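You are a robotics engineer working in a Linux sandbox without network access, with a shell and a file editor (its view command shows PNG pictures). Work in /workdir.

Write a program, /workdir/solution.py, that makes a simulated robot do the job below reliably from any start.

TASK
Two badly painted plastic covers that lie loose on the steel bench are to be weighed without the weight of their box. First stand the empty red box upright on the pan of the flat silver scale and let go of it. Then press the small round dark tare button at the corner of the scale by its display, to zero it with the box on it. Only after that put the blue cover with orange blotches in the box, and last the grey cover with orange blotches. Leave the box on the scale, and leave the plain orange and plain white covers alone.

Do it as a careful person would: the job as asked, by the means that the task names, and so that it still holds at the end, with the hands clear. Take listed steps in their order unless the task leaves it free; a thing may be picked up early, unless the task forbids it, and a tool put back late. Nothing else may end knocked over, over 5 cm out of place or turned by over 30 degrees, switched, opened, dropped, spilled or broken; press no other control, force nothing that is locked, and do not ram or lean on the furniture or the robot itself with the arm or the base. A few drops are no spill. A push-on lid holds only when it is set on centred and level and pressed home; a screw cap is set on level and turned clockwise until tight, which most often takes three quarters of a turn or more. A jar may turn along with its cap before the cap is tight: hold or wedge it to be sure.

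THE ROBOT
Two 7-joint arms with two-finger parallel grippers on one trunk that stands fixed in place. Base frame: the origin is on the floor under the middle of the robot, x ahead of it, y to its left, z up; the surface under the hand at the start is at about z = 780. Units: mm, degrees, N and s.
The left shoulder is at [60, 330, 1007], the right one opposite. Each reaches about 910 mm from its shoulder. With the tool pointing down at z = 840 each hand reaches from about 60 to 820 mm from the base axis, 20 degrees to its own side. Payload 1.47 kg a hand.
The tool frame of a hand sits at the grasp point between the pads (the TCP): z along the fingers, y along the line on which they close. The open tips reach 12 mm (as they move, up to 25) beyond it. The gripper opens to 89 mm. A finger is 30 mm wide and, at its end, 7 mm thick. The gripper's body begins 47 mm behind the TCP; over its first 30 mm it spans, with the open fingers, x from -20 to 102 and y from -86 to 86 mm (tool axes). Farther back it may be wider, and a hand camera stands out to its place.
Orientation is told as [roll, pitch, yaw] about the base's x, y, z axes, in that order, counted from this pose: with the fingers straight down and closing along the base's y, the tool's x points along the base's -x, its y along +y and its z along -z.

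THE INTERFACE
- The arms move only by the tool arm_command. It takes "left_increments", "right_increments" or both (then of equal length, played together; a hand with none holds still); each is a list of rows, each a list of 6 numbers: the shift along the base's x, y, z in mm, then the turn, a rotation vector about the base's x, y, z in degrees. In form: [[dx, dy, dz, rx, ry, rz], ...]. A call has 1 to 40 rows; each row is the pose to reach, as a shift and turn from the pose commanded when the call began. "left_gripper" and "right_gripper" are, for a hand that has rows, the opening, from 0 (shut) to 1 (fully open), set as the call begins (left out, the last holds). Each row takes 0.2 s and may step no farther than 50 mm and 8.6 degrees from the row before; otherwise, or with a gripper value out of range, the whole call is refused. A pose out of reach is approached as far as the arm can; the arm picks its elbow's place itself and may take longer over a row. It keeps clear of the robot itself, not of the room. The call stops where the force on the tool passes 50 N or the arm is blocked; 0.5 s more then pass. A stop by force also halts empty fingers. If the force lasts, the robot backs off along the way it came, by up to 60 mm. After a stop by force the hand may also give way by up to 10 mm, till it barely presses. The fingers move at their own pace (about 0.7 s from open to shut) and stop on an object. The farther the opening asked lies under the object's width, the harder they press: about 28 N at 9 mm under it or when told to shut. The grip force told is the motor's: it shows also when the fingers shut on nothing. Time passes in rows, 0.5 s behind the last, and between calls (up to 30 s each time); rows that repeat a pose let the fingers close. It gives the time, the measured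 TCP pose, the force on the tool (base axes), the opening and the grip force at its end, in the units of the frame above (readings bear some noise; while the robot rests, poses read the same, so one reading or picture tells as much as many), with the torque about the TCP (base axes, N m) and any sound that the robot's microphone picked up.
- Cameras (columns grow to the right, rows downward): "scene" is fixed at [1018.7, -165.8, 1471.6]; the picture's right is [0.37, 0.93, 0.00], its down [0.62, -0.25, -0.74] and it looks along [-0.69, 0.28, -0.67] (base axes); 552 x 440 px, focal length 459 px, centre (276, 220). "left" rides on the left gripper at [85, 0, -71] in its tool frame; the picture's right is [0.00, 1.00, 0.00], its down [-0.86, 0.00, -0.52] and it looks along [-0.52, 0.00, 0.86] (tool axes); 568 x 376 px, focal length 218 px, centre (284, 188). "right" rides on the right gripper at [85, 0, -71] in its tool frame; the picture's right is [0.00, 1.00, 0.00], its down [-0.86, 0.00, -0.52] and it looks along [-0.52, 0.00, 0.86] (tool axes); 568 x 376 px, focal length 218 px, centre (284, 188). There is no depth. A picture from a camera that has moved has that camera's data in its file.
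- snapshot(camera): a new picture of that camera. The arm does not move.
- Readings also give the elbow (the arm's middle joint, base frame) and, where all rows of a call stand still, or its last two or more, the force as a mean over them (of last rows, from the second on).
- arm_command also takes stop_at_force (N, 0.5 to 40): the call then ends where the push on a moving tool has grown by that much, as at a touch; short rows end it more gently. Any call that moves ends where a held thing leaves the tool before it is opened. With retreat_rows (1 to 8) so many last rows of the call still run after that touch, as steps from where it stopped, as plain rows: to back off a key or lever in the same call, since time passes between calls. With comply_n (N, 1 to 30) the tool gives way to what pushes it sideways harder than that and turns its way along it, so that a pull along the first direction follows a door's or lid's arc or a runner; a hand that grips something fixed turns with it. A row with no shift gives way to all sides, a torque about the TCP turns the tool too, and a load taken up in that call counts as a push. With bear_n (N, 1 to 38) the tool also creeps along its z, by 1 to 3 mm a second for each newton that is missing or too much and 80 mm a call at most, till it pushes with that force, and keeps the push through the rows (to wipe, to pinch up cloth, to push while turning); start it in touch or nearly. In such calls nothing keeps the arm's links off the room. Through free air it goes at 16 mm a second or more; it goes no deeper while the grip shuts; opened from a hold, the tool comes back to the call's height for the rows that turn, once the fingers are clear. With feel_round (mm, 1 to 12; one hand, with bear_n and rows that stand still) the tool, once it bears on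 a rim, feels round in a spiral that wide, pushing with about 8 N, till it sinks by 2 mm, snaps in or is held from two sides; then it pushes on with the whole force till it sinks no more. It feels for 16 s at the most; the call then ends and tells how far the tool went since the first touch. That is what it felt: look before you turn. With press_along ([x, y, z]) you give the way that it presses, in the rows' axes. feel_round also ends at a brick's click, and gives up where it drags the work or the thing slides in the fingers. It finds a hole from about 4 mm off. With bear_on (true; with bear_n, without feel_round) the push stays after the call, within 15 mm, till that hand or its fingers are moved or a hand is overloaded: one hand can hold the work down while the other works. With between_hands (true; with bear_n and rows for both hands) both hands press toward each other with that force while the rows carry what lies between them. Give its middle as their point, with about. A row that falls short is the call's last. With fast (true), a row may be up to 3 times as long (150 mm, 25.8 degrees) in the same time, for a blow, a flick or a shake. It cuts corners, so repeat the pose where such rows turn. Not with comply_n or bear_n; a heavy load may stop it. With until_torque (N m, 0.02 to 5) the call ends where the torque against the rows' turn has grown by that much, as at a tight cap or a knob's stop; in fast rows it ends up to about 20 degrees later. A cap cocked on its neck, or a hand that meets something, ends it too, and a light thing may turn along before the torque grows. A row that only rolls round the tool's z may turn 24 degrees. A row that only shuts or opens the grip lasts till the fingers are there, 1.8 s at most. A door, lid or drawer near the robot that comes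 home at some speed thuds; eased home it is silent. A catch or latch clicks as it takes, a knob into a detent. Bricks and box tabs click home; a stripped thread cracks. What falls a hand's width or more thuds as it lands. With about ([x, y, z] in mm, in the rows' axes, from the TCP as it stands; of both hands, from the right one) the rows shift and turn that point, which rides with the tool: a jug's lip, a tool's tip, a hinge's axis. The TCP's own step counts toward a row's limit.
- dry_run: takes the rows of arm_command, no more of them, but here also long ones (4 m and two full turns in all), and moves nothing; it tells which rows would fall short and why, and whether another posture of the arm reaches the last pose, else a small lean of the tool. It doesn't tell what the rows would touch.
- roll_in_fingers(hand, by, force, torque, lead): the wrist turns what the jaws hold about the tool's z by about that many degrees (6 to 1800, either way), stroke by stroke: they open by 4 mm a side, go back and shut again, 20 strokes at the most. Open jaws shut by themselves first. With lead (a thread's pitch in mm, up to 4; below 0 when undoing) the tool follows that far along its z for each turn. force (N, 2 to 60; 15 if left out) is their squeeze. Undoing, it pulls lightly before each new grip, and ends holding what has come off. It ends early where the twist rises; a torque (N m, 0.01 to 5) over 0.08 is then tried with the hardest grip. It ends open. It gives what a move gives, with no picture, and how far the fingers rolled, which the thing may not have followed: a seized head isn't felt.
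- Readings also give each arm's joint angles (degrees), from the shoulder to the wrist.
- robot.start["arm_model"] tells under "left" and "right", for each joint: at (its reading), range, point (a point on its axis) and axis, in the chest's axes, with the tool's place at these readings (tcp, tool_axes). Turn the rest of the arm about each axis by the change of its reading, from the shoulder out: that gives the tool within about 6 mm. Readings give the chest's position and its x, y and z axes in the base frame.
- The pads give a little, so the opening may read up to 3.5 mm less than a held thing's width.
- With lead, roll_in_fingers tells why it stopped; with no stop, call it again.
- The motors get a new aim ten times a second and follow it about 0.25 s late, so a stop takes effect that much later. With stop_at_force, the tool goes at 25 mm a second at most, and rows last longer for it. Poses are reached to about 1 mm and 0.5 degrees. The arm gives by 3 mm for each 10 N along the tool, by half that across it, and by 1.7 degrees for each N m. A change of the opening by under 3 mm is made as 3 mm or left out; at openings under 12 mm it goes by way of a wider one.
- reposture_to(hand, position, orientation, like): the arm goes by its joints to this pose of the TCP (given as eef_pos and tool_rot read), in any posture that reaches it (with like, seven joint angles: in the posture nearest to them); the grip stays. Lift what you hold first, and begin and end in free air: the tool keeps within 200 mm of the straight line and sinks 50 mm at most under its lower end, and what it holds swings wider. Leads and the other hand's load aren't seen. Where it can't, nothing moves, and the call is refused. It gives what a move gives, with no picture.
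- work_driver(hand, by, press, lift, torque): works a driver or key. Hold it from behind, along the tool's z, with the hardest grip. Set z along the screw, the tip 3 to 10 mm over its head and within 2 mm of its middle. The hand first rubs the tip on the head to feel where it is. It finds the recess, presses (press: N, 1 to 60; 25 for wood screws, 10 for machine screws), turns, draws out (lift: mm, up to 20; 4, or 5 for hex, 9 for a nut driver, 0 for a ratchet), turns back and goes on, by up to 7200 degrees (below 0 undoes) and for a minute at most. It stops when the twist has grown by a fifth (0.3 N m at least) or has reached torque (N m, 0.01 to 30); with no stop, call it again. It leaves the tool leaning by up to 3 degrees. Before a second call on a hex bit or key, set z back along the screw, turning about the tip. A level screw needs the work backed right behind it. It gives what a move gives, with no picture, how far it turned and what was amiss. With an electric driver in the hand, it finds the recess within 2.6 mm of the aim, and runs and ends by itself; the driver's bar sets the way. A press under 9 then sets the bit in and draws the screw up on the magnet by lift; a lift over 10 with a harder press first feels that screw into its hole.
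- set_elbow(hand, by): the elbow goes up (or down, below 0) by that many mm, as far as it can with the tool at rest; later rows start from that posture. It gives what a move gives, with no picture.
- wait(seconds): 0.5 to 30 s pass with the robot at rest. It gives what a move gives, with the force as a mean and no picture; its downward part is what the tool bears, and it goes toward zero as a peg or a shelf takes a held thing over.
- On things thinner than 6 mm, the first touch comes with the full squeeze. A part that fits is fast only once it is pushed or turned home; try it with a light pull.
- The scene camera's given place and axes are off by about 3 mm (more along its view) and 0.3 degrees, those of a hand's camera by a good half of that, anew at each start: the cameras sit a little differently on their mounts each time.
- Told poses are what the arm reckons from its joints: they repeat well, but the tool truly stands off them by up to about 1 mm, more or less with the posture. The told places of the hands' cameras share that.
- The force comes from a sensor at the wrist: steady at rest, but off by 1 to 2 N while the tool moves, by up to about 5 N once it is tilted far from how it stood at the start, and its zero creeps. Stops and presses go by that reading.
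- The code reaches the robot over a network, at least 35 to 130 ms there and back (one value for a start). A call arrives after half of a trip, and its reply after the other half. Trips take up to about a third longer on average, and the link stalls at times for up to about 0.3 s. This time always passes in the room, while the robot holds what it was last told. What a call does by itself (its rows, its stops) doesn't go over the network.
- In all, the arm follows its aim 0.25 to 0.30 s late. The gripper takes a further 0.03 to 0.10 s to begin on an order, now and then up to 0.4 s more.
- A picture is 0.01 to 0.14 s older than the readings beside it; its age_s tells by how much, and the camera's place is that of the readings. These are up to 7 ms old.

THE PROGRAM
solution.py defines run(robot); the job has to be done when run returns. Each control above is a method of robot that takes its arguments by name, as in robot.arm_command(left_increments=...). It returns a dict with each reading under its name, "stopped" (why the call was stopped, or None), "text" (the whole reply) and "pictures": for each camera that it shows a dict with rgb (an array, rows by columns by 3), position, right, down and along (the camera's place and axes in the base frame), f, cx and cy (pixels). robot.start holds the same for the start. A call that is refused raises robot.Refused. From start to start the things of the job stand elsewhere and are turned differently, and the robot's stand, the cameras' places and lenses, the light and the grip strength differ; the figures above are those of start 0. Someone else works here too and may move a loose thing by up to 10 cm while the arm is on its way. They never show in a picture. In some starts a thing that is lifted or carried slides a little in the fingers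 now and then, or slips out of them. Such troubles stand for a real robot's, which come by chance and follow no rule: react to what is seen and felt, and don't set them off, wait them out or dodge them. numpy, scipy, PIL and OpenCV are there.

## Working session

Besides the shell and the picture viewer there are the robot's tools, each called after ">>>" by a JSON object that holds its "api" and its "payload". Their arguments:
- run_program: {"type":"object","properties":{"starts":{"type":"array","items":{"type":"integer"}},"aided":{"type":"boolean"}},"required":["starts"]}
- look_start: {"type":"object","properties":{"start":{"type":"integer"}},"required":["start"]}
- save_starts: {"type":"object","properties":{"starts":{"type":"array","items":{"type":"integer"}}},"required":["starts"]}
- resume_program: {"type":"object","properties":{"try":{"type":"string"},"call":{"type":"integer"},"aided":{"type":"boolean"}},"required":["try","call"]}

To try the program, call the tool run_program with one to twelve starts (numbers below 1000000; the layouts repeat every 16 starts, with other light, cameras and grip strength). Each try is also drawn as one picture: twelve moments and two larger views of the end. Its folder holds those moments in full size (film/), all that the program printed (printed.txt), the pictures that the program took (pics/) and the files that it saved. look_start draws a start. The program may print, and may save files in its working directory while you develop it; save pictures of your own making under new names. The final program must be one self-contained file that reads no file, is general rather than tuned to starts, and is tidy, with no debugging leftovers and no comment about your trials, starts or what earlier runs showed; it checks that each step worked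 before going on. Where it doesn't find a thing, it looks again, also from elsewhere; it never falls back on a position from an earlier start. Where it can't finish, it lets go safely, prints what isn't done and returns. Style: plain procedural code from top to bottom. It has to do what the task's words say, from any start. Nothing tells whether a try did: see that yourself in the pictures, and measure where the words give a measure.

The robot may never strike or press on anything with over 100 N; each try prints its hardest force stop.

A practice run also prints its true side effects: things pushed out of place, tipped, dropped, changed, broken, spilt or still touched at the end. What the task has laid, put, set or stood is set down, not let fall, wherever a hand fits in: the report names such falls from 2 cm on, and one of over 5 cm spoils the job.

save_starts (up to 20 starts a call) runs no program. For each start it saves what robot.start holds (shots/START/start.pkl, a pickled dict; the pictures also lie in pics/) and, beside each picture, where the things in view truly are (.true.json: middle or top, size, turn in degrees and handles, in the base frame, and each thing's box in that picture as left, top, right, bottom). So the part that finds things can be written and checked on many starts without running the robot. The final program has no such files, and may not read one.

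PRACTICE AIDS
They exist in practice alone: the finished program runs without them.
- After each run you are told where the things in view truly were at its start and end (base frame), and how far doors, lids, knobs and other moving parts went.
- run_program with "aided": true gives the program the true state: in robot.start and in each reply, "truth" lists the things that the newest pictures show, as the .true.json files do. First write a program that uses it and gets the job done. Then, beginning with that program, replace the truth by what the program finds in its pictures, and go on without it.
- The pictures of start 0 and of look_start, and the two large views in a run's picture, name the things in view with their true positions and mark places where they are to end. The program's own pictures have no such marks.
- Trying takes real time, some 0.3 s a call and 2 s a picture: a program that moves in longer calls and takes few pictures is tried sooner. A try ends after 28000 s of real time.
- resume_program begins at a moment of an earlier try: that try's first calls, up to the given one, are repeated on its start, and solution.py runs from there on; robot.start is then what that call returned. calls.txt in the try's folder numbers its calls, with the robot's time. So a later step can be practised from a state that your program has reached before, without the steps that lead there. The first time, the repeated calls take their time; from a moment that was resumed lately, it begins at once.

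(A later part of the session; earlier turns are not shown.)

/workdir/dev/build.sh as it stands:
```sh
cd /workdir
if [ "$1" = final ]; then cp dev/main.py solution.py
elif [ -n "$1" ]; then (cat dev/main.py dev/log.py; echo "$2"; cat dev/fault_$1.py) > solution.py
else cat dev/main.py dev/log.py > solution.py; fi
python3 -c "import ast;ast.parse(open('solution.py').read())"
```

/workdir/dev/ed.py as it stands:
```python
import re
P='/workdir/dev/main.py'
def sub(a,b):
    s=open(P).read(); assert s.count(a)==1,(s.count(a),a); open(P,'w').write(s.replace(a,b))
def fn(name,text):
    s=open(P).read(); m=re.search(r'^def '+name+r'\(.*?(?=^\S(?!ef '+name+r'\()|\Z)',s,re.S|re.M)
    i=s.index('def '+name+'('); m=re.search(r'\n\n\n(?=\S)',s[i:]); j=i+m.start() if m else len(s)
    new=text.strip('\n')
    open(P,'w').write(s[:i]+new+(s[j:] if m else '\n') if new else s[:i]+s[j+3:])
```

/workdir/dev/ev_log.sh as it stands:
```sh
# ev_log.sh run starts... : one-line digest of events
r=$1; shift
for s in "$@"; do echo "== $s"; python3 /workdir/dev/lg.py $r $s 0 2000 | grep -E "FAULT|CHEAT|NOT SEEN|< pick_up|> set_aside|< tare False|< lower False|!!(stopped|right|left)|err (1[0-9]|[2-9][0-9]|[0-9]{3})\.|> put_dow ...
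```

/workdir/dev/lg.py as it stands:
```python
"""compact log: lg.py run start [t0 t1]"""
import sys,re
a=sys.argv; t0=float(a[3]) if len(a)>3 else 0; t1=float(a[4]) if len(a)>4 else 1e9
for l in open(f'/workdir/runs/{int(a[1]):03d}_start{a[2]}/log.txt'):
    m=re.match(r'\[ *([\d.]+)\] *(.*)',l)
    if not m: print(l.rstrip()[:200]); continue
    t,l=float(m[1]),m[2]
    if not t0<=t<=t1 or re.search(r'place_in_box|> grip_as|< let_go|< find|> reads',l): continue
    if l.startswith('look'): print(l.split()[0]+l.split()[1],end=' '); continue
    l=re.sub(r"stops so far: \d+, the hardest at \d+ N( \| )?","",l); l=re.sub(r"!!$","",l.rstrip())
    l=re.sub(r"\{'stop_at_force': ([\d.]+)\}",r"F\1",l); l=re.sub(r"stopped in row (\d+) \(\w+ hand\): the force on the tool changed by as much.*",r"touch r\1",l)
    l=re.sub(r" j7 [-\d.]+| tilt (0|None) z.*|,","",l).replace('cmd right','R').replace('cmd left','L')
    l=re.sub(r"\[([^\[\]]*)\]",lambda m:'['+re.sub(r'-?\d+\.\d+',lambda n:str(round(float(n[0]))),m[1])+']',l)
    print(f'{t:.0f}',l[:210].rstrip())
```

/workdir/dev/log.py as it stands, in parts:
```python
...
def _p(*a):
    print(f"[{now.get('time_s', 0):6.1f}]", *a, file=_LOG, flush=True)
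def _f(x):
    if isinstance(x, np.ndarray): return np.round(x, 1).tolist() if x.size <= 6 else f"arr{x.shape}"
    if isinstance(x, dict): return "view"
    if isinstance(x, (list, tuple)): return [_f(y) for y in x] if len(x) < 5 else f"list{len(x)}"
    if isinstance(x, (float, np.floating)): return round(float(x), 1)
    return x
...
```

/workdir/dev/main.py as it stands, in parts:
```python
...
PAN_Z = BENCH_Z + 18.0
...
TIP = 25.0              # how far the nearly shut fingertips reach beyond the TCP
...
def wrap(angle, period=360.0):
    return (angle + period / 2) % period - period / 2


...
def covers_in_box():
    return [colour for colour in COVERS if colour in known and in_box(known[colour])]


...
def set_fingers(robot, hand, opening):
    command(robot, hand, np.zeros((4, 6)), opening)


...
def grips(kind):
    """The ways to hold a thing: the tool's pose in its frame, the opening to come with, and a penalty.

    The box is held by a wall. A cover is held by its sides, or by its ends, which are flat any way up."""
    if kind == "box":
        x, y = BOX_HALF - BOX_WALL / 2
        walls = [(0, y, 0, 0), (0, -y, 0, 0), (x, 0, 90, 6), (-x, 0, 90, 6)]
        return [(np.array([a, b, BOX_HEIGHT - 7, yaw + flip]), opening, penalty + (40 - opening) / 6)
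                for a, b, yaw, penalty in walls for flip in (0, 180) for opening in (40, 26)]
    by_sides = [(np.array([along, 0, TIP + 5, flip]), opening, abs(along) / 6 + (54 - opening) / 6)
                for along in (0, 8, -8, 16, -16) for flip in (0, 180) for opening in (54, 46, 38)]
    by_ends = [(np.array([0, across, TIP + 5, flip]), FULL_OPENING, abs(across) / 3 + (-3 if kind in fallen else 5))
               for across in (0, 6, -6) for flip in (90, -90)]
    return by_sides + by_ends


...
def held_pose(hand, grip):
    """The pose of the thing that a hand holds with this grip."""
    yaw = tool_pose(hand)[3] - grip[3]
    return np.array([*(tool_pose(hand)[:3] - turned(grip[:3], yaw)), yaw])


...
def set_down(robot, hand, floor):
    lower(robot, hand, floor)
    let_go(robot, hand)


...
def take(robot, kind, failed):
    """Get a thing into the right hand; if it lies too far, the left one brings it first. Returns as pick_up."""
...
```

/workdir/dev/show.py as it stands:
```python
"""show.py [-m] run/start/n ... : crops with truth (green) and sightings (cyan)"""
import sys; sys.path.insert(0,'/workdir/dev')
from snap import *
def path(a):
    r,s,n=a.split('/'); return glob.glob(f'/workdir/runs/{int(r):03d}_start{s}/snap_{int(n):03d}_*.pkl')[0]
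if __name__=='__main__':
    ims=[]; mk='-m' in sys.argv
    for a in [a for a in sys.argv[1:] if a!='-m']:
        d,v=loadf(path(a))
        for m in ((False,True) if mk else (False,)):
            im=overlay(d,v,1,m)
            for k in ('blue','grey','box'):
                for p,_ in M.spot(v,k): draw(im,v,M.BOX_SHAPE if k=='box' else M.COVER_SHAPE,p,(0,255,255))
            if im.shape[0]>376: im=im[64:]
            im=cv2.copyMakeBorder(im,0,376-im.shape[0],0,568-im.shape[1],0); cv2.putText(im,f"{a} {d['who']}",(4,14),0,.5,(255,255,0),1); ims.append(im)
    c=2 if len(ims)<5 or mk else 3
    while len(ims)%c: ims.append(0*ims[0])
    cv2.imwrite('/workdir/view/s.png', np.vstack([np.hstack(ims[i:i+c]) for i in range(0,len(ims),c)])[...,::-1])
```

>>> {"api": "run_program", "payload": {"starts": [44,45,46,47,48,49], "aided": true}}

```text
start 44: the program ran to its end; ended at 263 s after 162 calls; force stops 0; side effects: none; picture: runs/015_start44/film.png
truly, at the start (base frame, mm): red reject box middle [500.0, 70.0, 807.0], turned -90.0 degrees; parts scale pan top [628.0, -140.0, 798.0], turned -90.0 degrees; parts scale tare button middle [524.0, -195.0, 799.0], slid to -0.0 (shut 0.0, open 2.0); scrapped cover middle [460.0, 239.0, 795.0], turned 83.0 degrees; scrapped cover middle [258.0, 109.0, 795.0], turned 68.0 degrees; loose bench cover middle [535.0, 280.0, 795.0], turned -10.0 degrees; parts scale middle [610.0, -140.0, 789.0], turned -90.0 degrees; tray ticket middle [550.0, -350.0, 780.0], turned -86.0 degrees; loose bench cover middle [530.0, 400.0, 795.0], turned -65.0 degrees; loose bench cover middle [605.0, 330.0, 795.0], turned -85.0 degrees
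truly, at the end (base frame, mm): red reject box middle [629.0, -139.0, 825.0], turned -89.0 degrees; parts scale pan top [628.0, -140.0, 798.0], turned -90.0 degrees; parts scale tare button middle [524.0, -195.0, 799.0], slid to -0.0 (shut 0.0, open 2.0); scrapped cover middle [650.0, -181.0, 814.0], turned -152.0 degrees; scrapped cover middle [628.0, -132.0, 817.0], turned -123.0 degrees; tray ticket middle [550.0, -350.0, 780.0], turned -86.0 degrees; marker pen middle [570.0, -480.0, 789.0], turned -20.0 degrees; loose bench cover middle [535.0, 520.0, 795.0], turned -96.0 degrees; loose bench cover middle [530.0, 400.0, 795.0], turned -65.0 degrees; masking tape middle [570.0, -610.0, 792.0], turned -90.0 degrees; rubber stamp middle [670.0, -310.0, 819.0], turned -90.0 degrees
truly, parts that move: parts scale tare button slides from 0 (shut) to 2 (open) mm: -0 at the start, -0 to 2 on the way, -0 at the end; stop button slides from 0 (shut) to 5 (open) mm: -0 at the start, -0 to -0 on the way, -0 at the end; zero button slides from 0 (shut) to 5 (open) mm: -0 at the start, -0 to -0 on the way, -0 at the end; speed dial turns from -90 (shut) to 90 (open) degrees: 0 at the start, 0 to 0 on the way, 0 at the end; start button slides from 0 (shut) to 5 (open) mm: -0 at the start, -0 to -0 on the way, -0 at the end; emergency stop slides from 0 (shut) to 8 (open) mm: 0 at the start, 0 to 0 on the way, 0 at the end; main switch turns from 0 (shut) to 90 (open) degrees: 90 at the start, 90 to 90 on the way, 90 at the end
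Done: the box stands on the tared scale with both covers in it.

start 45: the program ran to its end; ended at 342 s after 213 calls; force stops 0; side effects: none; picture: runs/015_start45/film.png
truly, at the start (base frame, mm): red reject box middle [534.0, 139.0, 807.0], turned -21.0 degrees; parts scale pan top [628.0, -90.0, 798.0], turned -90.0 degrees; parts scale tare button middle [524.0, -145.0, 799.0], slid to -0.0 (shut 0.0, open 2.0); scrapped cover middle [356.0, 126.0, 795.0], turned -41.0 degrees; scrapped cover middle [269.0, 98.0, 795.0], turned 39.0 degrees; loose bench cover middle [535.0, 330.0, 795.0], turned -10.0 degrees; parts scale middle [610.0, -90.0, 789.0], turned -90.0 degrees
truly, at the end (base frame, mm): red reject box middle [629.0, -92.0, 825.0], turned -90.0 degrees; parts scale pan top [628.0, -90.0, 798.0], turned -90.0 degrees; parts scale tare button middle [524.0, -145.0, 799.0], slid to -0.0 (shut 0.0, open 2.0); scrapped cover middle [627.0, -110.0, 815.0], turned -20.0 degrees; scrapped cover middle [631.0, -59.0, 814.0], turned -35.0 degrees; marker pen middle [570.0, -430.0, 789.0], turned -20.0 degrees; tray ticket middle [550.0, -300.0, 780.0], turned -86.0 degrees; masking tape middle [570.0, -560.0, 792.0], turned -90.0 degrees; loose bench cover middle [530.0, 450.0, 795.0], turned -65.0 degrees; loose bench cover middle [535.0, 570.0, 795.0], turned -96.0 degrees
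truly, parts that move: parts scale tare button slides from 0 (shut) to 2 (open) mm: -0 at the start, -0 to 2 on the way, -0 at the end; stop button slides from 0 (shut) to 5 (open) mm: -0 at the start, -0 to -0 on the way, -0 at the end; zero button slides from 0 (shut) to 5 (open) mm: -0 at the start, -0 to -0 on the way, -0 at the end; start button slides from 0 (shut) to 5 (open) mm: -0 at the start, -0 to -0 on the way, -0 at the end; speed dial turns from -90 (shut) to 90 (open) degrees: 0 at the start, 0 to 0 on the way, 0 at the end; emergency stop slides from 0 (shut) to 8 (open) mm: 0 at the start, 0 to 0 on the way, 0 at the end; main switch turns from 0 (shut) to 90 (open) degrees: 90 at the start, 90 to 90 on the way, 90 at the end
Done: the box stands on the tared scale with both covers in it.

start 46: the program ran to its end; ended at 315 s after 189 calls; force stops 0; side effects: none; picture: runs/015_start46/film.png
truly, at the start (base frame, mm): red reject box middle [521.0, 155.0, 807.0], turned 81.0 degrees; parts scale pan top [578.0, -140.0, 798.0], turned -90.0 degrees; parts scale tare button middle [474.0, -195.0, 799.0], slid to -0.0 (shut 0.0, open 2.0); scrapped cover middle [402.0, 224.0, 795.0], turned 105.0 degrees; scrapped cover middle [305.0, 88.0, 795.0], turned -132.0 degrees; loose bench cover middle [485.0, 280.0, 795.0], turned -10.0 degrees; parts scale middle [560.0, -140.0, 789.0], turned -90.0 degrees; loose bench cover middle [480.0, 400.0, 795.0], turned -65.0 degrees; loose bench cover middle [555.0, 330.0, 795.0], turned -85.0 degrees; tray ticket middle [500.0, -350.0, 780.0], turned -86.0 degrees; rubber stamp middle [620.0, -310.0, 819.0], turned -90.0 degrees; zero button middle [759.0, -219.0, 952.0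], slid to -0.0 (shut 0.0, open 5.0); unpainted cover middle [655.0, 130.0, 799.0], turned -92.0 degrees
truly, at the end (base frame, mm): red reject box middle [579.0, -140.0, 825.0], turned 90.0 degrees; parts scale pan top [578.0, -140.0, 798.0], turned -90.0 degrees; parts scale tare button middle [474.0, -195.0, 799.0], slid to -0.0 (shut 0.0, open 2.0); scrapped cover middle [590.0, -139.0, 814.0], turned -110.0 degrees; scrapped cover middle [553.0, -134.0, 815.0], turned -95.0 degrees; tray ticket middle [500.0, -350.0, 780.0], turned -86.0 degrees; marker pen middle [520.0, -480.0, 789.0], turned -20.0 degrees; loose bench cover middle [485.0, 520.0, 795.0], turned -96.0 degrees; loose bench cover middle [480.0, 400.0, 795.0], turned -65.0 degrees; masking tape middle [520.0, -610.0, 792.0], turned -90.0 degrees; rubber stamp middle [620.0, -310.0, 819.0], turned -90.0 degrees; loose bench cover middle [560.0, 550.0, 795.0], turned -82.0 degrees; ink pad middle [675.0, -418.0, 788.0], turned -90.0 degrees; loose bench cover middle [565.0, 440.0, 795.0], turned -104.0 degrees; parts scale middle [560.0, -140.0, 789.0], turned -90.0 degrees; loose bench cover middle [485.0, 280.0, 795.0], turned -10.0 degrees
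truly, parts that move: parts scale tare button slides from 0 (shut) to 2 (open) mm: -0 at the start, -0 to 1.2 on the way, -0 at the end; zero button slides from 0 (shut) to 5 (open) mm: -0 at the start, -0 to -0 on the way, -0 at the end; stop button slides from 0 (shut) to 5 (open) mm: -0 at the start, -0 to -0 on the way, -0 at the end; start button slides from 0 (shut) to 5 (open) mm: -0 at the start, -0 to -0 on the way, -0 at the end; speed dial turns from -90 (shut) to 90 (open) degrees: 0 at the start, 0 to 0 on the way, 0 at the end; emergency stop slides from 0 (shut) to 8 (open) mm: 0 at the start, 0 to 0 on the way, 0 at the end; main switch turns from 0 (shut) to 90 (open) degrees: 90 at the start, 90 to 90 on the way, 90 at the end
Done: the box stands on the tared scale with both covers in it.

start 47: the program ran to its end; ended at 269 s after 162 calls; force stops 0; side effects: none; picture: runs/015_start47/film.png
truly, at the start (base frame, mm): red reject box middle [505.0, -6.0, 807.0], turned 10.0 degrees; parts scale pan top [578.0, -190.0, 798.0], turned -90.0 degrees; parts scale tare button middle [474.0, -245.0, 799.0], slid to -0.0 (shut 0.0, open 2.0); scrapped cover middle [363.0, 166.0, 795.0], turned 134.0 degrees; scrapped cover middle [258.0, 50.0, 795.0], turned 103.0 degrees; loose bench cover middle [485.0, 230.0, 795.0], turned -10.0 degrees; parts scale middle [560.0, -190.0, 789.0], turned -90.0 degrees; loose bench cover middle [480.0, 350.0, 795.0], turned -65.0 degrees; loose bench cover middle [555.0, 280.0, 795.0], turned -85.0 degrees; tray ticket middle [500.0, -400.0, 780.0], turned -86.0 degrees; rubber stamp middle [620.0, -360.0, 819.0], turned -90.0 degrees
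truly, at the end (base frame, mm): red reject box middle [576.0, -188.0, 825.0], turned 91.0 degrees; parts scale pan top [578.0, -190.0, 798.0], turned -90.0 degrees; parts scale tare button middle [474.0, -245.0, 799.0], slid to -0.0 (shut 0.0, open 2.0); scrapped cover middle [584.0, -214.0, 814.0], turned 165.0 degrees; scrapped cover middle [550.0, -156.0, 814.0], turned 69.0 degrees; tray ticket middle [500.0, -400.0, 780.0], turned -86.0 degrees; marker pen middle [520.0, -530.0, 789.0], turned -20.0 degrees; loose bench cover middle [485.0, 470.0, 795.0], turned -96.0 degrees; rubber stamp middle [620.0, -360.0, 819.0], turned -90.0 degrees; loose bench cover middle [480.0, 350.0, 795.0], turned -65.0 degrees; parts scale middle [560.0, -190.0, 789.0], turned -90.0 degrees; masking tape middle [520.0, -660.0, 792.0], turned -90.0 degrees; loose bench cover middle [560.0, 500.0, 795.0], turned -82.0 degrees; ink pad middle [675.0, -468.0, 788.0], turned -90.0 degrees; loose bench cover middle [565.0, 390.0, 795.0], turned -104.0 degrees
truly, parts that move: parts scale tare button slides from 0 (shut) to 2 (open) mm: -0 at the start, -0 to 2 on the way, -0 at the end; stop button slides from 0 (shut) to 5 (open) mm: -0 at the start, -0 to -0 on the way, -0 at the end; zero button slides from 0 (shut) to 5 (open) mm: -0 at the start, -0 to -0 on the way, -0 at the end; speed dial turns from -90 (shut) to 90 (open) degrees: 0 at the start, 0 to 0 on the way, 0 at the end; start button slides from 0 (shut) to 5 (open) mm: -0 at the start, -0 to -0 on the way, -0 at the end; emergency stop slides from 0 (shut) to 8 (open) mm: 0 at the start, 0 to 0 on the way, 0 at the end; main switch turns from 0 (shut) to 90 (open) degrees: 90 at the start, 90 to 90 on the way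, 90 at the end
Done: the box stands on the tared scale with both covers in it.

start 48: the program ran to its end; ended at 311 s after 174 calls; force stops 0; side effects: none; picture: runs/015_start48/film.png
truly, at the start (base frame, mm): red reject box middle [510.0, 104.0, 807.0], turned 180.0 degrees; parts scale pan top [578.0, -90.0, 798.0], turned -90.0 degrees; parts scale tare button middle [474.0, -145.0, 799.0], slid to -0.0 (shut 0.0, open 2.0); scrapped cover middle [351.0, 271.0, 795.0], turned 87.0 degrees; scrapped cover middle [243.0, 245.0, 795.0], turned 149.0 degrees; loose bench cover middle [485.0, 330.0, 795.0], turned -10.0 degrees; loose bench cover middle [555.0, 380.0, 795.0], turned -85.0 degrees; loose bench cover middle [480.0, 450.0, 795.0], turned -65.0 degrees; unpainted cover middle [655.0, 180.0, 799.0], turned -92.0 degrees; loose bench cover middle [565.0, 490.0, 795.0], turned -104.0 degrees; unpainted cover middle [657.0, 100.0, 799.0], turned -92.0 degrees; yellow blanks box middle [685.0, 140.0, 807.0], turned -90.0 degrees; parts scale middle [560.0, -90.0, 789.0], turned -90.0 degrees; unpainted cover middle [711.0, 180.0, 799.0], turned -87.0 degrees; loose bench cover middle [485.0, 570.0, 795.0], turned -96.0 degrees
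truly, at the end (base frame, mm): red reject box middle [580.0, -86.0, 825.0], turned -90.0 degrees; parts scale pan top [578.0, -90.0, 798.0], turned -90.0 degrees; parts scale tare button middle [474.0, -145.0, 799.0], slid to -0.0 (shut 0.0, open 2.0); scrapped cover middle [553.0, -105.0, 814.0], turned -76.0 degrees; scrapped cover middle [601.0, -80.0, 817.0], turned -95.0 degrees; marker pen middle [520.0, -430.0, 789.0], turned -20.0 degrees; tray ticket middle [500.0, -300.0, 780.0], turned -86.0 degrees; masking tape middle [520.0, -560.0, 792.0], turned -90.0 degrees; loose bench cover middle [485.0, 570.0, 795.0], turned -96.0 degrees; loose bench cover middle [480.0, 450.0, 795.0], turned -65.0 degrees; rubber stamp middle [620.0, -260.0, 819.0], turned -90.0 degrees; loose bench cover middle [485.0, 330.0, 795.0], turned -10.0 degrees; loose bench cover middle [565.0, 490.0, 795.0], turned -104.0 degrees; loose bench cover middle [560.0, 600.0, 795.0], turned -82.0 degrees; ink pad middle [675.0, -368.0, 788.0], turned -90.0 degrees; loose bench cover middle [555.0, 380.0, 795.0], turned -85.0 degrees
truly, parts that move: parts scale tare button slides from 0 (shut) to 2 (open) mm: -0 at the start, -0 to 2 on the way, -0 at the end; stop button slides from 0 (shut) to 5 (open) mm: -0 at the start, -0 to -0 on the way, -0 at the end; zero button slides from 0 (shut) to 5 (open) mm: -0 at the start, -0 to -0 on the way, -0 at the end; speed dial turns from -90 (shut) to 90 (open) degrees: 0 at the start, 0 to 0 on the way, 0 at the end; start button slides from 0 (shut) to 5 (open) mm: -0 at the start, -0 to -0 on the way, -0 at the end; emergency stop slides from 0 (shut) to 8 (open) mm: 0 at the start, 0 to 0 on the way, 0 at the end; main switch turns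 from 0 (shut) to 90 (open) degrees: 90 at the start, 90 to 90 on the way, 90 at the end
Done: the box stands on the tared scale with both covers in it.

start 49: the program ran to its end; ended at 227 s after 133 calls; force stops 0; side effects: none; picture: runs/015_start49/film.png
truly, at the start (base frame, mm): red reject box middle [558.0, 53.0, 807.0], turned 178.0 degrees; parts scale pan top [628.0, -140.0, 798.0], turned -90.0 degrees; parts scale tare button middle [524.0, -195.0, 799.0], slid to -0.0 (shut 0.0, open 2.0); scrapped cover middle [477.0, 222.0, 795.0], turned 169.0 degrees; scrapped cover middle [292.0, 24.0, 795.0], turned 84.0 degrees; parts scale middle [610.0, -140.0, 789.0], turned -90.0 degrees; loose bench cover middle [535.0, 280.0, 795.0], turned -10.0 degrees; tray ticket middle [550.0, -350.0, 780.0], turned -86.0 degrees
truly, at the end (base frame, mm): red reject box middle [625.0, -142.0, 825.0], turned -90.0 degrees; parts scale pan top [628.0, -140.0, 798.0], turned -90.0 degrees; parts scale tare button middle [524.0, -195.0, 799.0], slid to -0.0 (shut 0.0, open 2.0); scrapped cover middle [647.0, -121.0, 817.0], turned -89.0 degrees; scrapped cover middle [605.0, -139.0, 815.0], turned 101.0 degrees; tray ticket middle [550.0, -350.0, 780.0], turned -86.0 degrees; marker pen middle [570.0, -480.0, 789.0], turned -20.0 degrees; loose bench cover middle [535.0, 520.0, 795.0], turned -96.0 degrees; masking tape middle [570.0, -610.0, 792.0], turned -90.0 degrees; loose bench cover middle [530.0, 400.0, 795.0], turned -65.0 degrees; rubber stamp middle [670.0, -310.0, 819.0], turned -90.0 degrees
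truly, parts that move: parts scale tare button slides from 0 (shut) to 2 (open) mm: -0 at the start, -0 to 2 on the way, -0 at the end; stop button slides from 0 (shut) to 5 (open) mm: -0 at the start, -0 to -0 on the way, -0 at the end; zero button slides from 0 (shut) to 5 (open) mm: -0 at the start, -0 to -0 on the way, -0 at the end; speed dial turns from -90 (shut) to 90 (open) degrees: 0 at the start, 0 to 0 on the way, 0 at the end; start button slides from 0 (shut) to 5 (open) mm: -0 at the start, -0 to -0 on the way, -0 at the end; emergency stop slides from 0 (shut) to 8 (open) mm: 0 at the start, 0 to 0 on the way, 0 at the end; main switch turns from 0 (shut) to 90 (open) degrees: 90 at the start, 90 to 90 on the way, 90 at the end
Done: the box stands on the tared scale with both covers in it.
```

```bash
cd /workdir && sh dev/ev_log.sh 15 44 45 46 47 48 49; python3 dev/miss.py -v 15; cat dev/mos.py | head -20; ls runs/015_start44/film | head -20
```

```text
== 44
16 grip [0 61 48 180]|53 > set_aside left blue []|70 grip [0 0 30 0]|73 FAULT drop blue [437 218 828 82] 31|79 > put_down_here left blue|98 grip [0 0 29 90]|102 FAULT drop blue [505 146 828 -182] -22|108 lost blue|127 grip [0 0 30 -90]|134 FAULT drop blue [599 -59 883 71] -23|141 lost blue|143 see blue [657 -186 802 30] err 11.2 2.5 tilt 99|143 < pick_up None|157 grip [0 0 30 180]|160 FAULT drop grey [362 45 828 -251] 36|167 lost grey|186 grip [0 0 30 90]|191 R 20 [476 -11 857 -58] w 65.9 gf 0.1 Fz -0.2  !!the held thing left the tool; |191 lost grey|208 grip [0 0 30 90]|215 FAULT drop grey [550 -63 883 -124] 20|221 lost grey|237 grip [0 -6 30 90]|242 see blue NOT SEEN
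== 45
16 grip [0 -61 49 0]|39 < tare False|51 grip [0 -61 48 0]|94 grip [0 0 30 180]|97 FAULT drop blue [403 84 828 -213] -36|104 lost blue|121 grip [0 0 30 90]|126 FAULT drop blue [494 60 828 -110] -18|132 lost blue|147 grip [0 0 31 -90]|151 FAULT drop blue [565 -24 883 74] -21|158 lost blue|177 grip [-8 0 30 180]|216 grip [0 0 30 180]|219 FAULT drop grey [334 74 828 -295] -31|225 lost grey|243 grip [0 0 30 -90]|245 R 3 [412 35 858 -38] w 65.9 gf 0.2 Fz 0.5  !!the held thing left the tool; |245 lost grey|262 grip [0 0 30 -90]|265 FAULT drop grey [427 26 828 33] -48|273 lost grey|289 grip [0 0 30 -90]|293 R 13 [454 10 857 -100] w 67.3 gf 0.2 Fz 0.1  !!the held thing left the tool; |293 lost grey|312 grip [0 0 29 -90]|319 see blue NOT SEEN
== 46
17 grip [0 61 46 180]|65 grip [0 0 30 180]|68 FAULT drop blue [438 146 828 -234] 24|74 lost blue|91 < pick_up None|102 grip [0 0 30 90]|105 FAULT drop blue [438 194 828 -223] 50|107 R 7 [438 192 867 -136] w 71.5 gf 16.7 Fz -0.8  !!right hand out of reach approached as far as the arm can:|112 lost blue|133 grip [0 0 30 -90]|137 FAULT drop blue [473 112 828 -9] -16|143 lost blue|163 grip [0 0 30 90]|201 grip [0 0 30 180]|205 FAULT drop grey [434 -6 828 -319] -36|211 lost grey|230 grip [0 0 30 -90]|232 FAULT drop grey [447 9 828 62] 23|238 lost grey|258 grip [0 0 30 -90]|264 FAULT drop grey [498 -61 883 3] -18|269 lost grey|287 grip [0 0 30 90]|297 see blue NOT SEEN
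== 47
20 grip [0 61 48 180]|68 grip [0 0 30 180]|72 FAULT drop blue [462 -11 828 -203] 29|79 lost blue|97 grip [0 0 29 90]|101 FAULT drop blue [532 24 828 -163] 17|107 lost blue|129 grip [0 0 30 0]|136 FAULT drop blue [577 -198 883 -32] 18|142 lost blue|161 grip [-8 0 30 180]|196 grip [0 0 29 180]|201 FAULT drop grey [418 -47 828 -234] -37|207 lost grey|223 grip [0 0 30 -90]|226 FAULT drop grey [408 -74 828 36] 28|232 lost grey|248 grip [0 6 30 -90]|252 FAULT drop grey [538 -155 883 -18] -23|258 lost grey|261 < pick_up None
== 48
20 grip [0 61 48 180]|67 grip [0 0 30 180]|71 FAULT drop blue [413 171 828 -238] -35|72 R 5 [412 170 868 -56] w 24.8 gf 18.4 Fz 0.2  !!right hand out of reach approached as far as the arm can: ro|77 lost blue|94 grip [0 0 30 -90]|98 FAULT drop blue [448 97 828 29] -30|104 lost blue|122 grip [0 0 31 -90]|127 FAULT drop blue [543 -25 883 40] -23|132 lost blue|140 < pick_up None|163 grip [0 0 29 0]|168 R 30 [356 150 856 -118] w 20.3 gf 0.1 Fz 0.1  !!the held thing left the tool; |168 lost grey|193 grip [0 0 30 90]|203 FAULT drop grey [473 49 828 -93] 15|209 lost grey|232 grip [0 0 30 0]|236 FAULT drop grey [526 9 883 57] -20|242 lost grey|265 see grey [441 14 780 64] err 12.9 19.0 tilt 144|265 < pick_up None|282 grip [0 6 30 90]
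== 49
20 grip [0 -61 47 0]|69 grip [0 0 29 180]|76 FAULT drop blue [594 -87 883 -200] -16|82 lost blue|85 < pick_up None|98 grip [0 0 30 180]|102 FAULT drop grey [376 -30 828 -275] 49|109 lost grey|127 grip [0 6 30 -90]|137 FAULT drop grey [555 -118 883 -80] 24|143 lost grey|145 see grey NOT SEEN|164 grip [0 0 30 -90]|168 FAULT drop grey [449 -28 828 -38] 40|175 lost grey|195 grip [0 0 30 -90]
false 2
   15/45/17 pick_up right grey [546. -44. 798. 110.] 0.34
   15/48/18 find scene grey [190. 237. 780.  48.] 0.57
both 0
miss 0
upright close 19 along [1.  5.9 8.6] across [1.1 3.8 4.4] yaw [0.3 2.1 4.7] merit [0.61 0.66 0.77]
upright far 32 along [1.4 3.9 4.4] across [1.7 3.1 4.5] yaw [0.5 1.  3.2] merit [0.73 0.77 0.85]
tumbled close 23 along [1.1 3.3 6.5] across [ 2.8  6.4 11.4] yaw [ 1.   4.8 19. ] merit [0.5  0.62 0.73]
tumbled far 92 along [1.6 5.  7. ] across [ 2.6  5.3 11.5] yaw [1.  2.5 7. ] merit [0.55 0.75 0.85]
  off 15/44/22 find 0 blue 99 296 [-4. 10.] 2 0.82
  off 15/44/37 find 0 blue 99 323 [-3. 11.] 1 0.78
  off 15/45/28 has_moved 0 blue 112 124 [1. 9.] -2 0.67
  off 15/45/52 pick_up 1 grey 144 193 [0. 8.] -1 0.75
  off 15/48/43 has_moved 1 grey 144 123 [-6. 11.] 19 0.5
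  off 15/48/49 check_box 1 grey 144 246 [-0.  8.] 0 0.91
import sys,pickle,numpy as np,cv2
out=sys.argv[1]; cols=int(sys.argv[2]); ims=[]
for f in sys.argv[3:]:
    im=pickle.load(open(f,'rb'))['pic']['rgb'][...,::-1].copy() if f.endswith('pkl') else cv2.imread(f)
    c=np.zeros((376,568,3),np.uint8)
    if im.shape[0]>376 or im.shape[1]>568:
        k=min(376/im.shape[0],568/im.shape[1]); im=cv2.resize(im,None,fx=k,fy=k,interpolation=cv2.INTER_AREA)
    c[:im.shape[0],:im.shape[1]]=im[:376,:568]
    cv2.putText(c,'/'.join(f.split('/')[-3:])[-44:],(3,370),0,0.5,(0,255,255),1); ims.append(c)
while len(ims)%cols: ims.append(np.zeros_like(ims[0]))
cv2.imwrite(out,np.vstack([np.hstack(ims[i:i+cols]) for i in range(0,len(ims),cols)]))
00_0s.png
01_21s.png
02_43s.png
03_68s.png
04_82s.png
05_102s.png
06_120s.png
07_143s.png
08_164s.png
09_194s.png
10_224s.png
11_263s.png
```

```bash
cd /workdir && for s in 44 45 46 47 48 49; do python3 dev/lg.py 15 $s | grep -B1 "< pick_up \[" | grep " w " | sed -e 's/.* w /w/; s/ Fz.*//' | paste -sd'|'; done; python3 dev/lg.py 15 45 236 247 | cut -c1-150; python3 dev/lg.py 15 46 84 103 | cut -c1-150; python3 dev/show.py 15/45/41 15/45/42 15/45/43 15/48/18
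```

```text
w2.9 gf 25.1|w24.3 gf 16.3|w71.6 gf 16.2|w71.6 gf 16.8|w24.9 gf 17.1|w71.6 gf 16.6|w71.6 gf 16.5|w72.0 gf 16.5
w2.9 gf 25.2|w2.9 gf 25.3|w24.5 gf 16.3|w72.0 gf 18.0|w71.6 gf 16.6|w35.3 gf 27.5|w24.8 gf 16.5|w71.3 gf 17.2|w71.6 gf 17.0|w71.6 gf 18.4|w71.3 gf 16.2
w2.9 gf 25.2|w24.3 gf 16.6|w71.5 gf 17.2|w71.5 gf 16.2|w72.0 gf 18.8|w24.8 gf 16.3|w71.5 gf 16.6|w72.3 gf 16.5|w72.0 gf 18.3
w2.7 gf 25.3|w24.4 gf 16.7|w71.6 gf 16.8|w30.0 gf 22.5|w30.9 gf 27.7|w24.8 gf 16.7|w72.5 gf 18.7|w71.6 gf 17.4
w2.9 gf 25.6|w24.8 gf 18.4|w71.5 gf 16.8|w72.0 gf 18.6|w24.8 gf 17.0|w71.2 gf 16.8|w30.7 gf 25.7|w71.5 gf 17.2
w2.7 gf 25.5|w24.8 gf 17.1|w24.8 gf 16.6|w71.6 gf 18.7|w71.6 gf 16.8|w71.6 gf 18.9
236 R 9 [414 36 895 -39] w 88.9 gf 0.0 Fz 0.8
look42 236 see grey [411 35 780 52] err 1.2 -0.5 tilt 90 z [780 805]
237 R 1 [410 35 883 -39] w 88.9 gf 0.0 Fz 0.7
241 R 19 [412 34 810 -38] w 88.9 gf 0.1 Fz 0.5 F4
look43 241 see grey [412 34 780 50] err 1.8 -2.0 tilt 90 z [780 805]
243 R 4 [412 35 810 -38] w 71.3 gf 17.2 Fz 1.0
243 < pick_up [[0 0 30 -90] 'arr(1490 3)']
245 R 3 [412 35 858 -38] w 65.9 gf 0.2 Fz 0.5  !!stopped in row 3 (right hand): the held thing left the tool; the commanded pose is now the measured o
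245 > put_down_here right grey
247 R 6 [412 35 966 -38] w 65.9 gf 0.1 Fz 0.4
86 R 27 [456 150 896 -159] w 88.8 gf 0.1 Fz -0.2
look15 86 see blue [461 146 780 -69] err 3.1 -1.0
87 R 1 [460 145 883 -159] w 88.8 gf 0.1 Fz -0.2
91 R 19 [462 146 810 -159] w 88.8 gf 0.1 Fz -0.2 F4
look16 91 see blue [421 233 780 110] err 5.4 -1.0
91 < pick_up None
91 > find blue
93 R 5 [462 146 896 -159] w 88.8 gf 0.1 Fz -0.1
look17 look18 93 see blue [421 233 780 110] err 5.1 -0.5
93 > pick_up right blue [[461 146 810 -159]]
95 R 4 [421 233 894 -160] w 88.8 gf 0.1 Fz -0.6
look19 95 see blue [420 235 780 110] err 3.4 -1.0
96 R 1 [420 236 884 -160] w 88.8 gf 0.0 Fz -0.1
100 R 19 [420 234 809 -160] w 88.8 gf 0.0 Fz -0.3 F4
look20 100 see blue [422 234 780 110] err 5.0 -1.0
102 R 4 [420 234 810 -160] w 71.5 gf 17.2 Fz -0.2
102 < pick_up [[0 0 30 90] 'arr(2121 3)']
```

View /workdir/view/s.png

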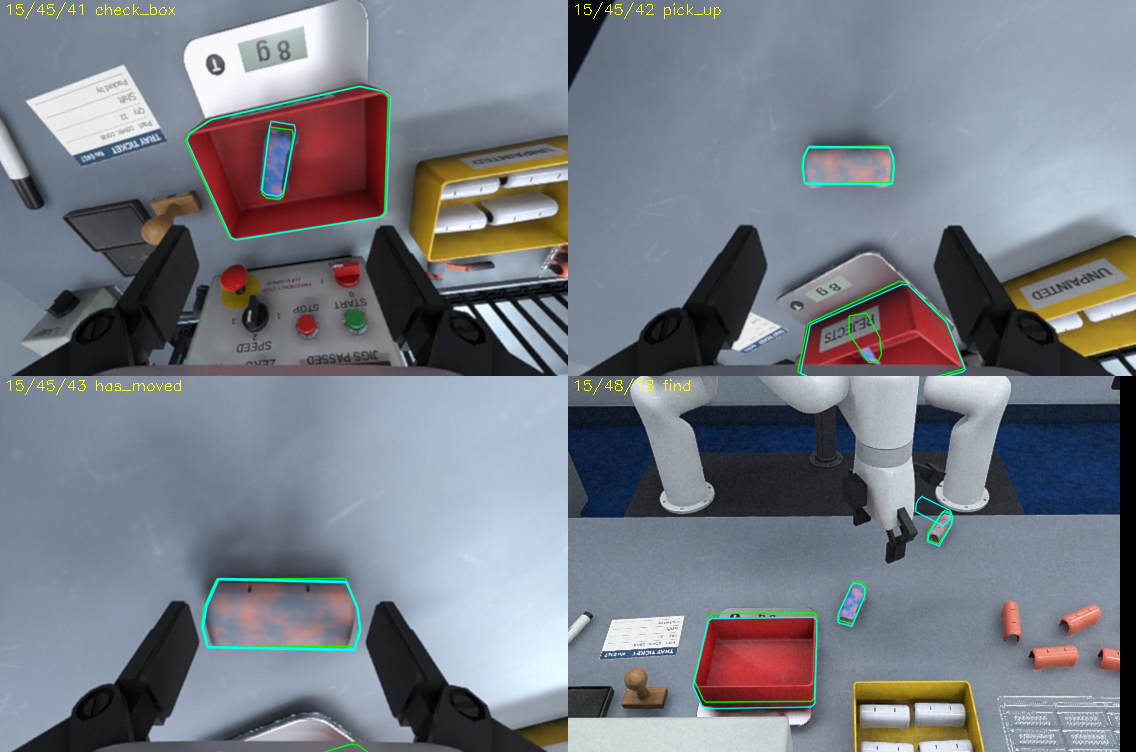

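```bash
cd /workdir && python3 - <<'E'
import sys; sys.path.insert(0,'dev')
from ed import *
sub('[0, across, TIP + 5, flip]','[0, across, TIP - 1, flip]')
E
cat > dev/fault_box.py <<'E'

# ======== fault emulation for the box ========
import random as _rnd, os as _os
_S = {"drops": 0, "shoved": 0, "blind": 0, "mode": None}
_run = run
def run(robot):
    key = int(abs(robot.start["left_eef_pos"][0] * 10 + robot.start["right_eef_pos"][1] * 10))
    _S["R"] = _rnd.Random(key)
    box = [t for t in robot.start["truth"] if t["name"] == "red reject box"][0]["centre"]
    _S["mode"] = MODES.get(int(box[0]), "drop")
    _p("FAULT mode", _S["mode"])
    _run(robot)
_carry = carry
def carry(robot, hand, grip, poses):
    R = _S["R"]
    if _S["mode"] != "drop" or _sys._getframe(1).f_code.co_name != "carry_box_to_pan" or _S["drops"] >= 3 or len(poses) < 2:
        return _carry(robot, hand, grip, poses)
    _S["drops"] += 1
    i = R.randrange(1, len(poses))
    if not _carry(robot, hand, grip, poses[:i]): return False
    a, b = poses[i - 1], poses[i]; s = R.uniform(0.1, 0.9)
    p = a + s * (b - a); p[3] = a[3] + s * wrap(b[3] - a[3])
    if not _carry(robot, hand, grip, [p]): return False
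    _p("FAULT drop box", _f(p))
    set_fingers(robot, hand, 14); set_fingers(robot, hand, 0)
    return False
_check_box = check_box
def check_box(robot):
    if _S["mode"] == "shove" and covers_in_box() and not _S["shoved"]:
        _S["shoved"] = 1
        grip, _ = take(robot, "box", [])
        p = held_pose("right", grip); q = p + [-10, 55, 0, 12]
        _carry(robot, "right", grip, [p + [0, 0, 8, 0], q + [0, 0, 8, 0]])
        set_down(robot, "right", PAN_Z + grip[2] - 8)
        _p("FAULT shoved box")
    return _check_box(robot)
_hand_for = hand_for
def hand_for(kind):
    if _S["mode"] == "far" and kind == "box" and not _S["shoved"]:
        _S["shoved"] = 1
        return "left"
    return _hand_for(kind)
_see2 = see
def see(views, kind):
    if _S["mode"] == "blind":
        _S[kind] = _S.get(kind, 0) + 1
        if _S[kind] <= {"scale": 2, "box": 3, "blue": 4, "grey": 7}[kind]:
            return False
    return _see2(views, kind)
E
sh dev/build.sh box 'MODES={529: "shove", 532: "far", 612: "blind", 573: "shove"}'
```

```text
(no output)
```

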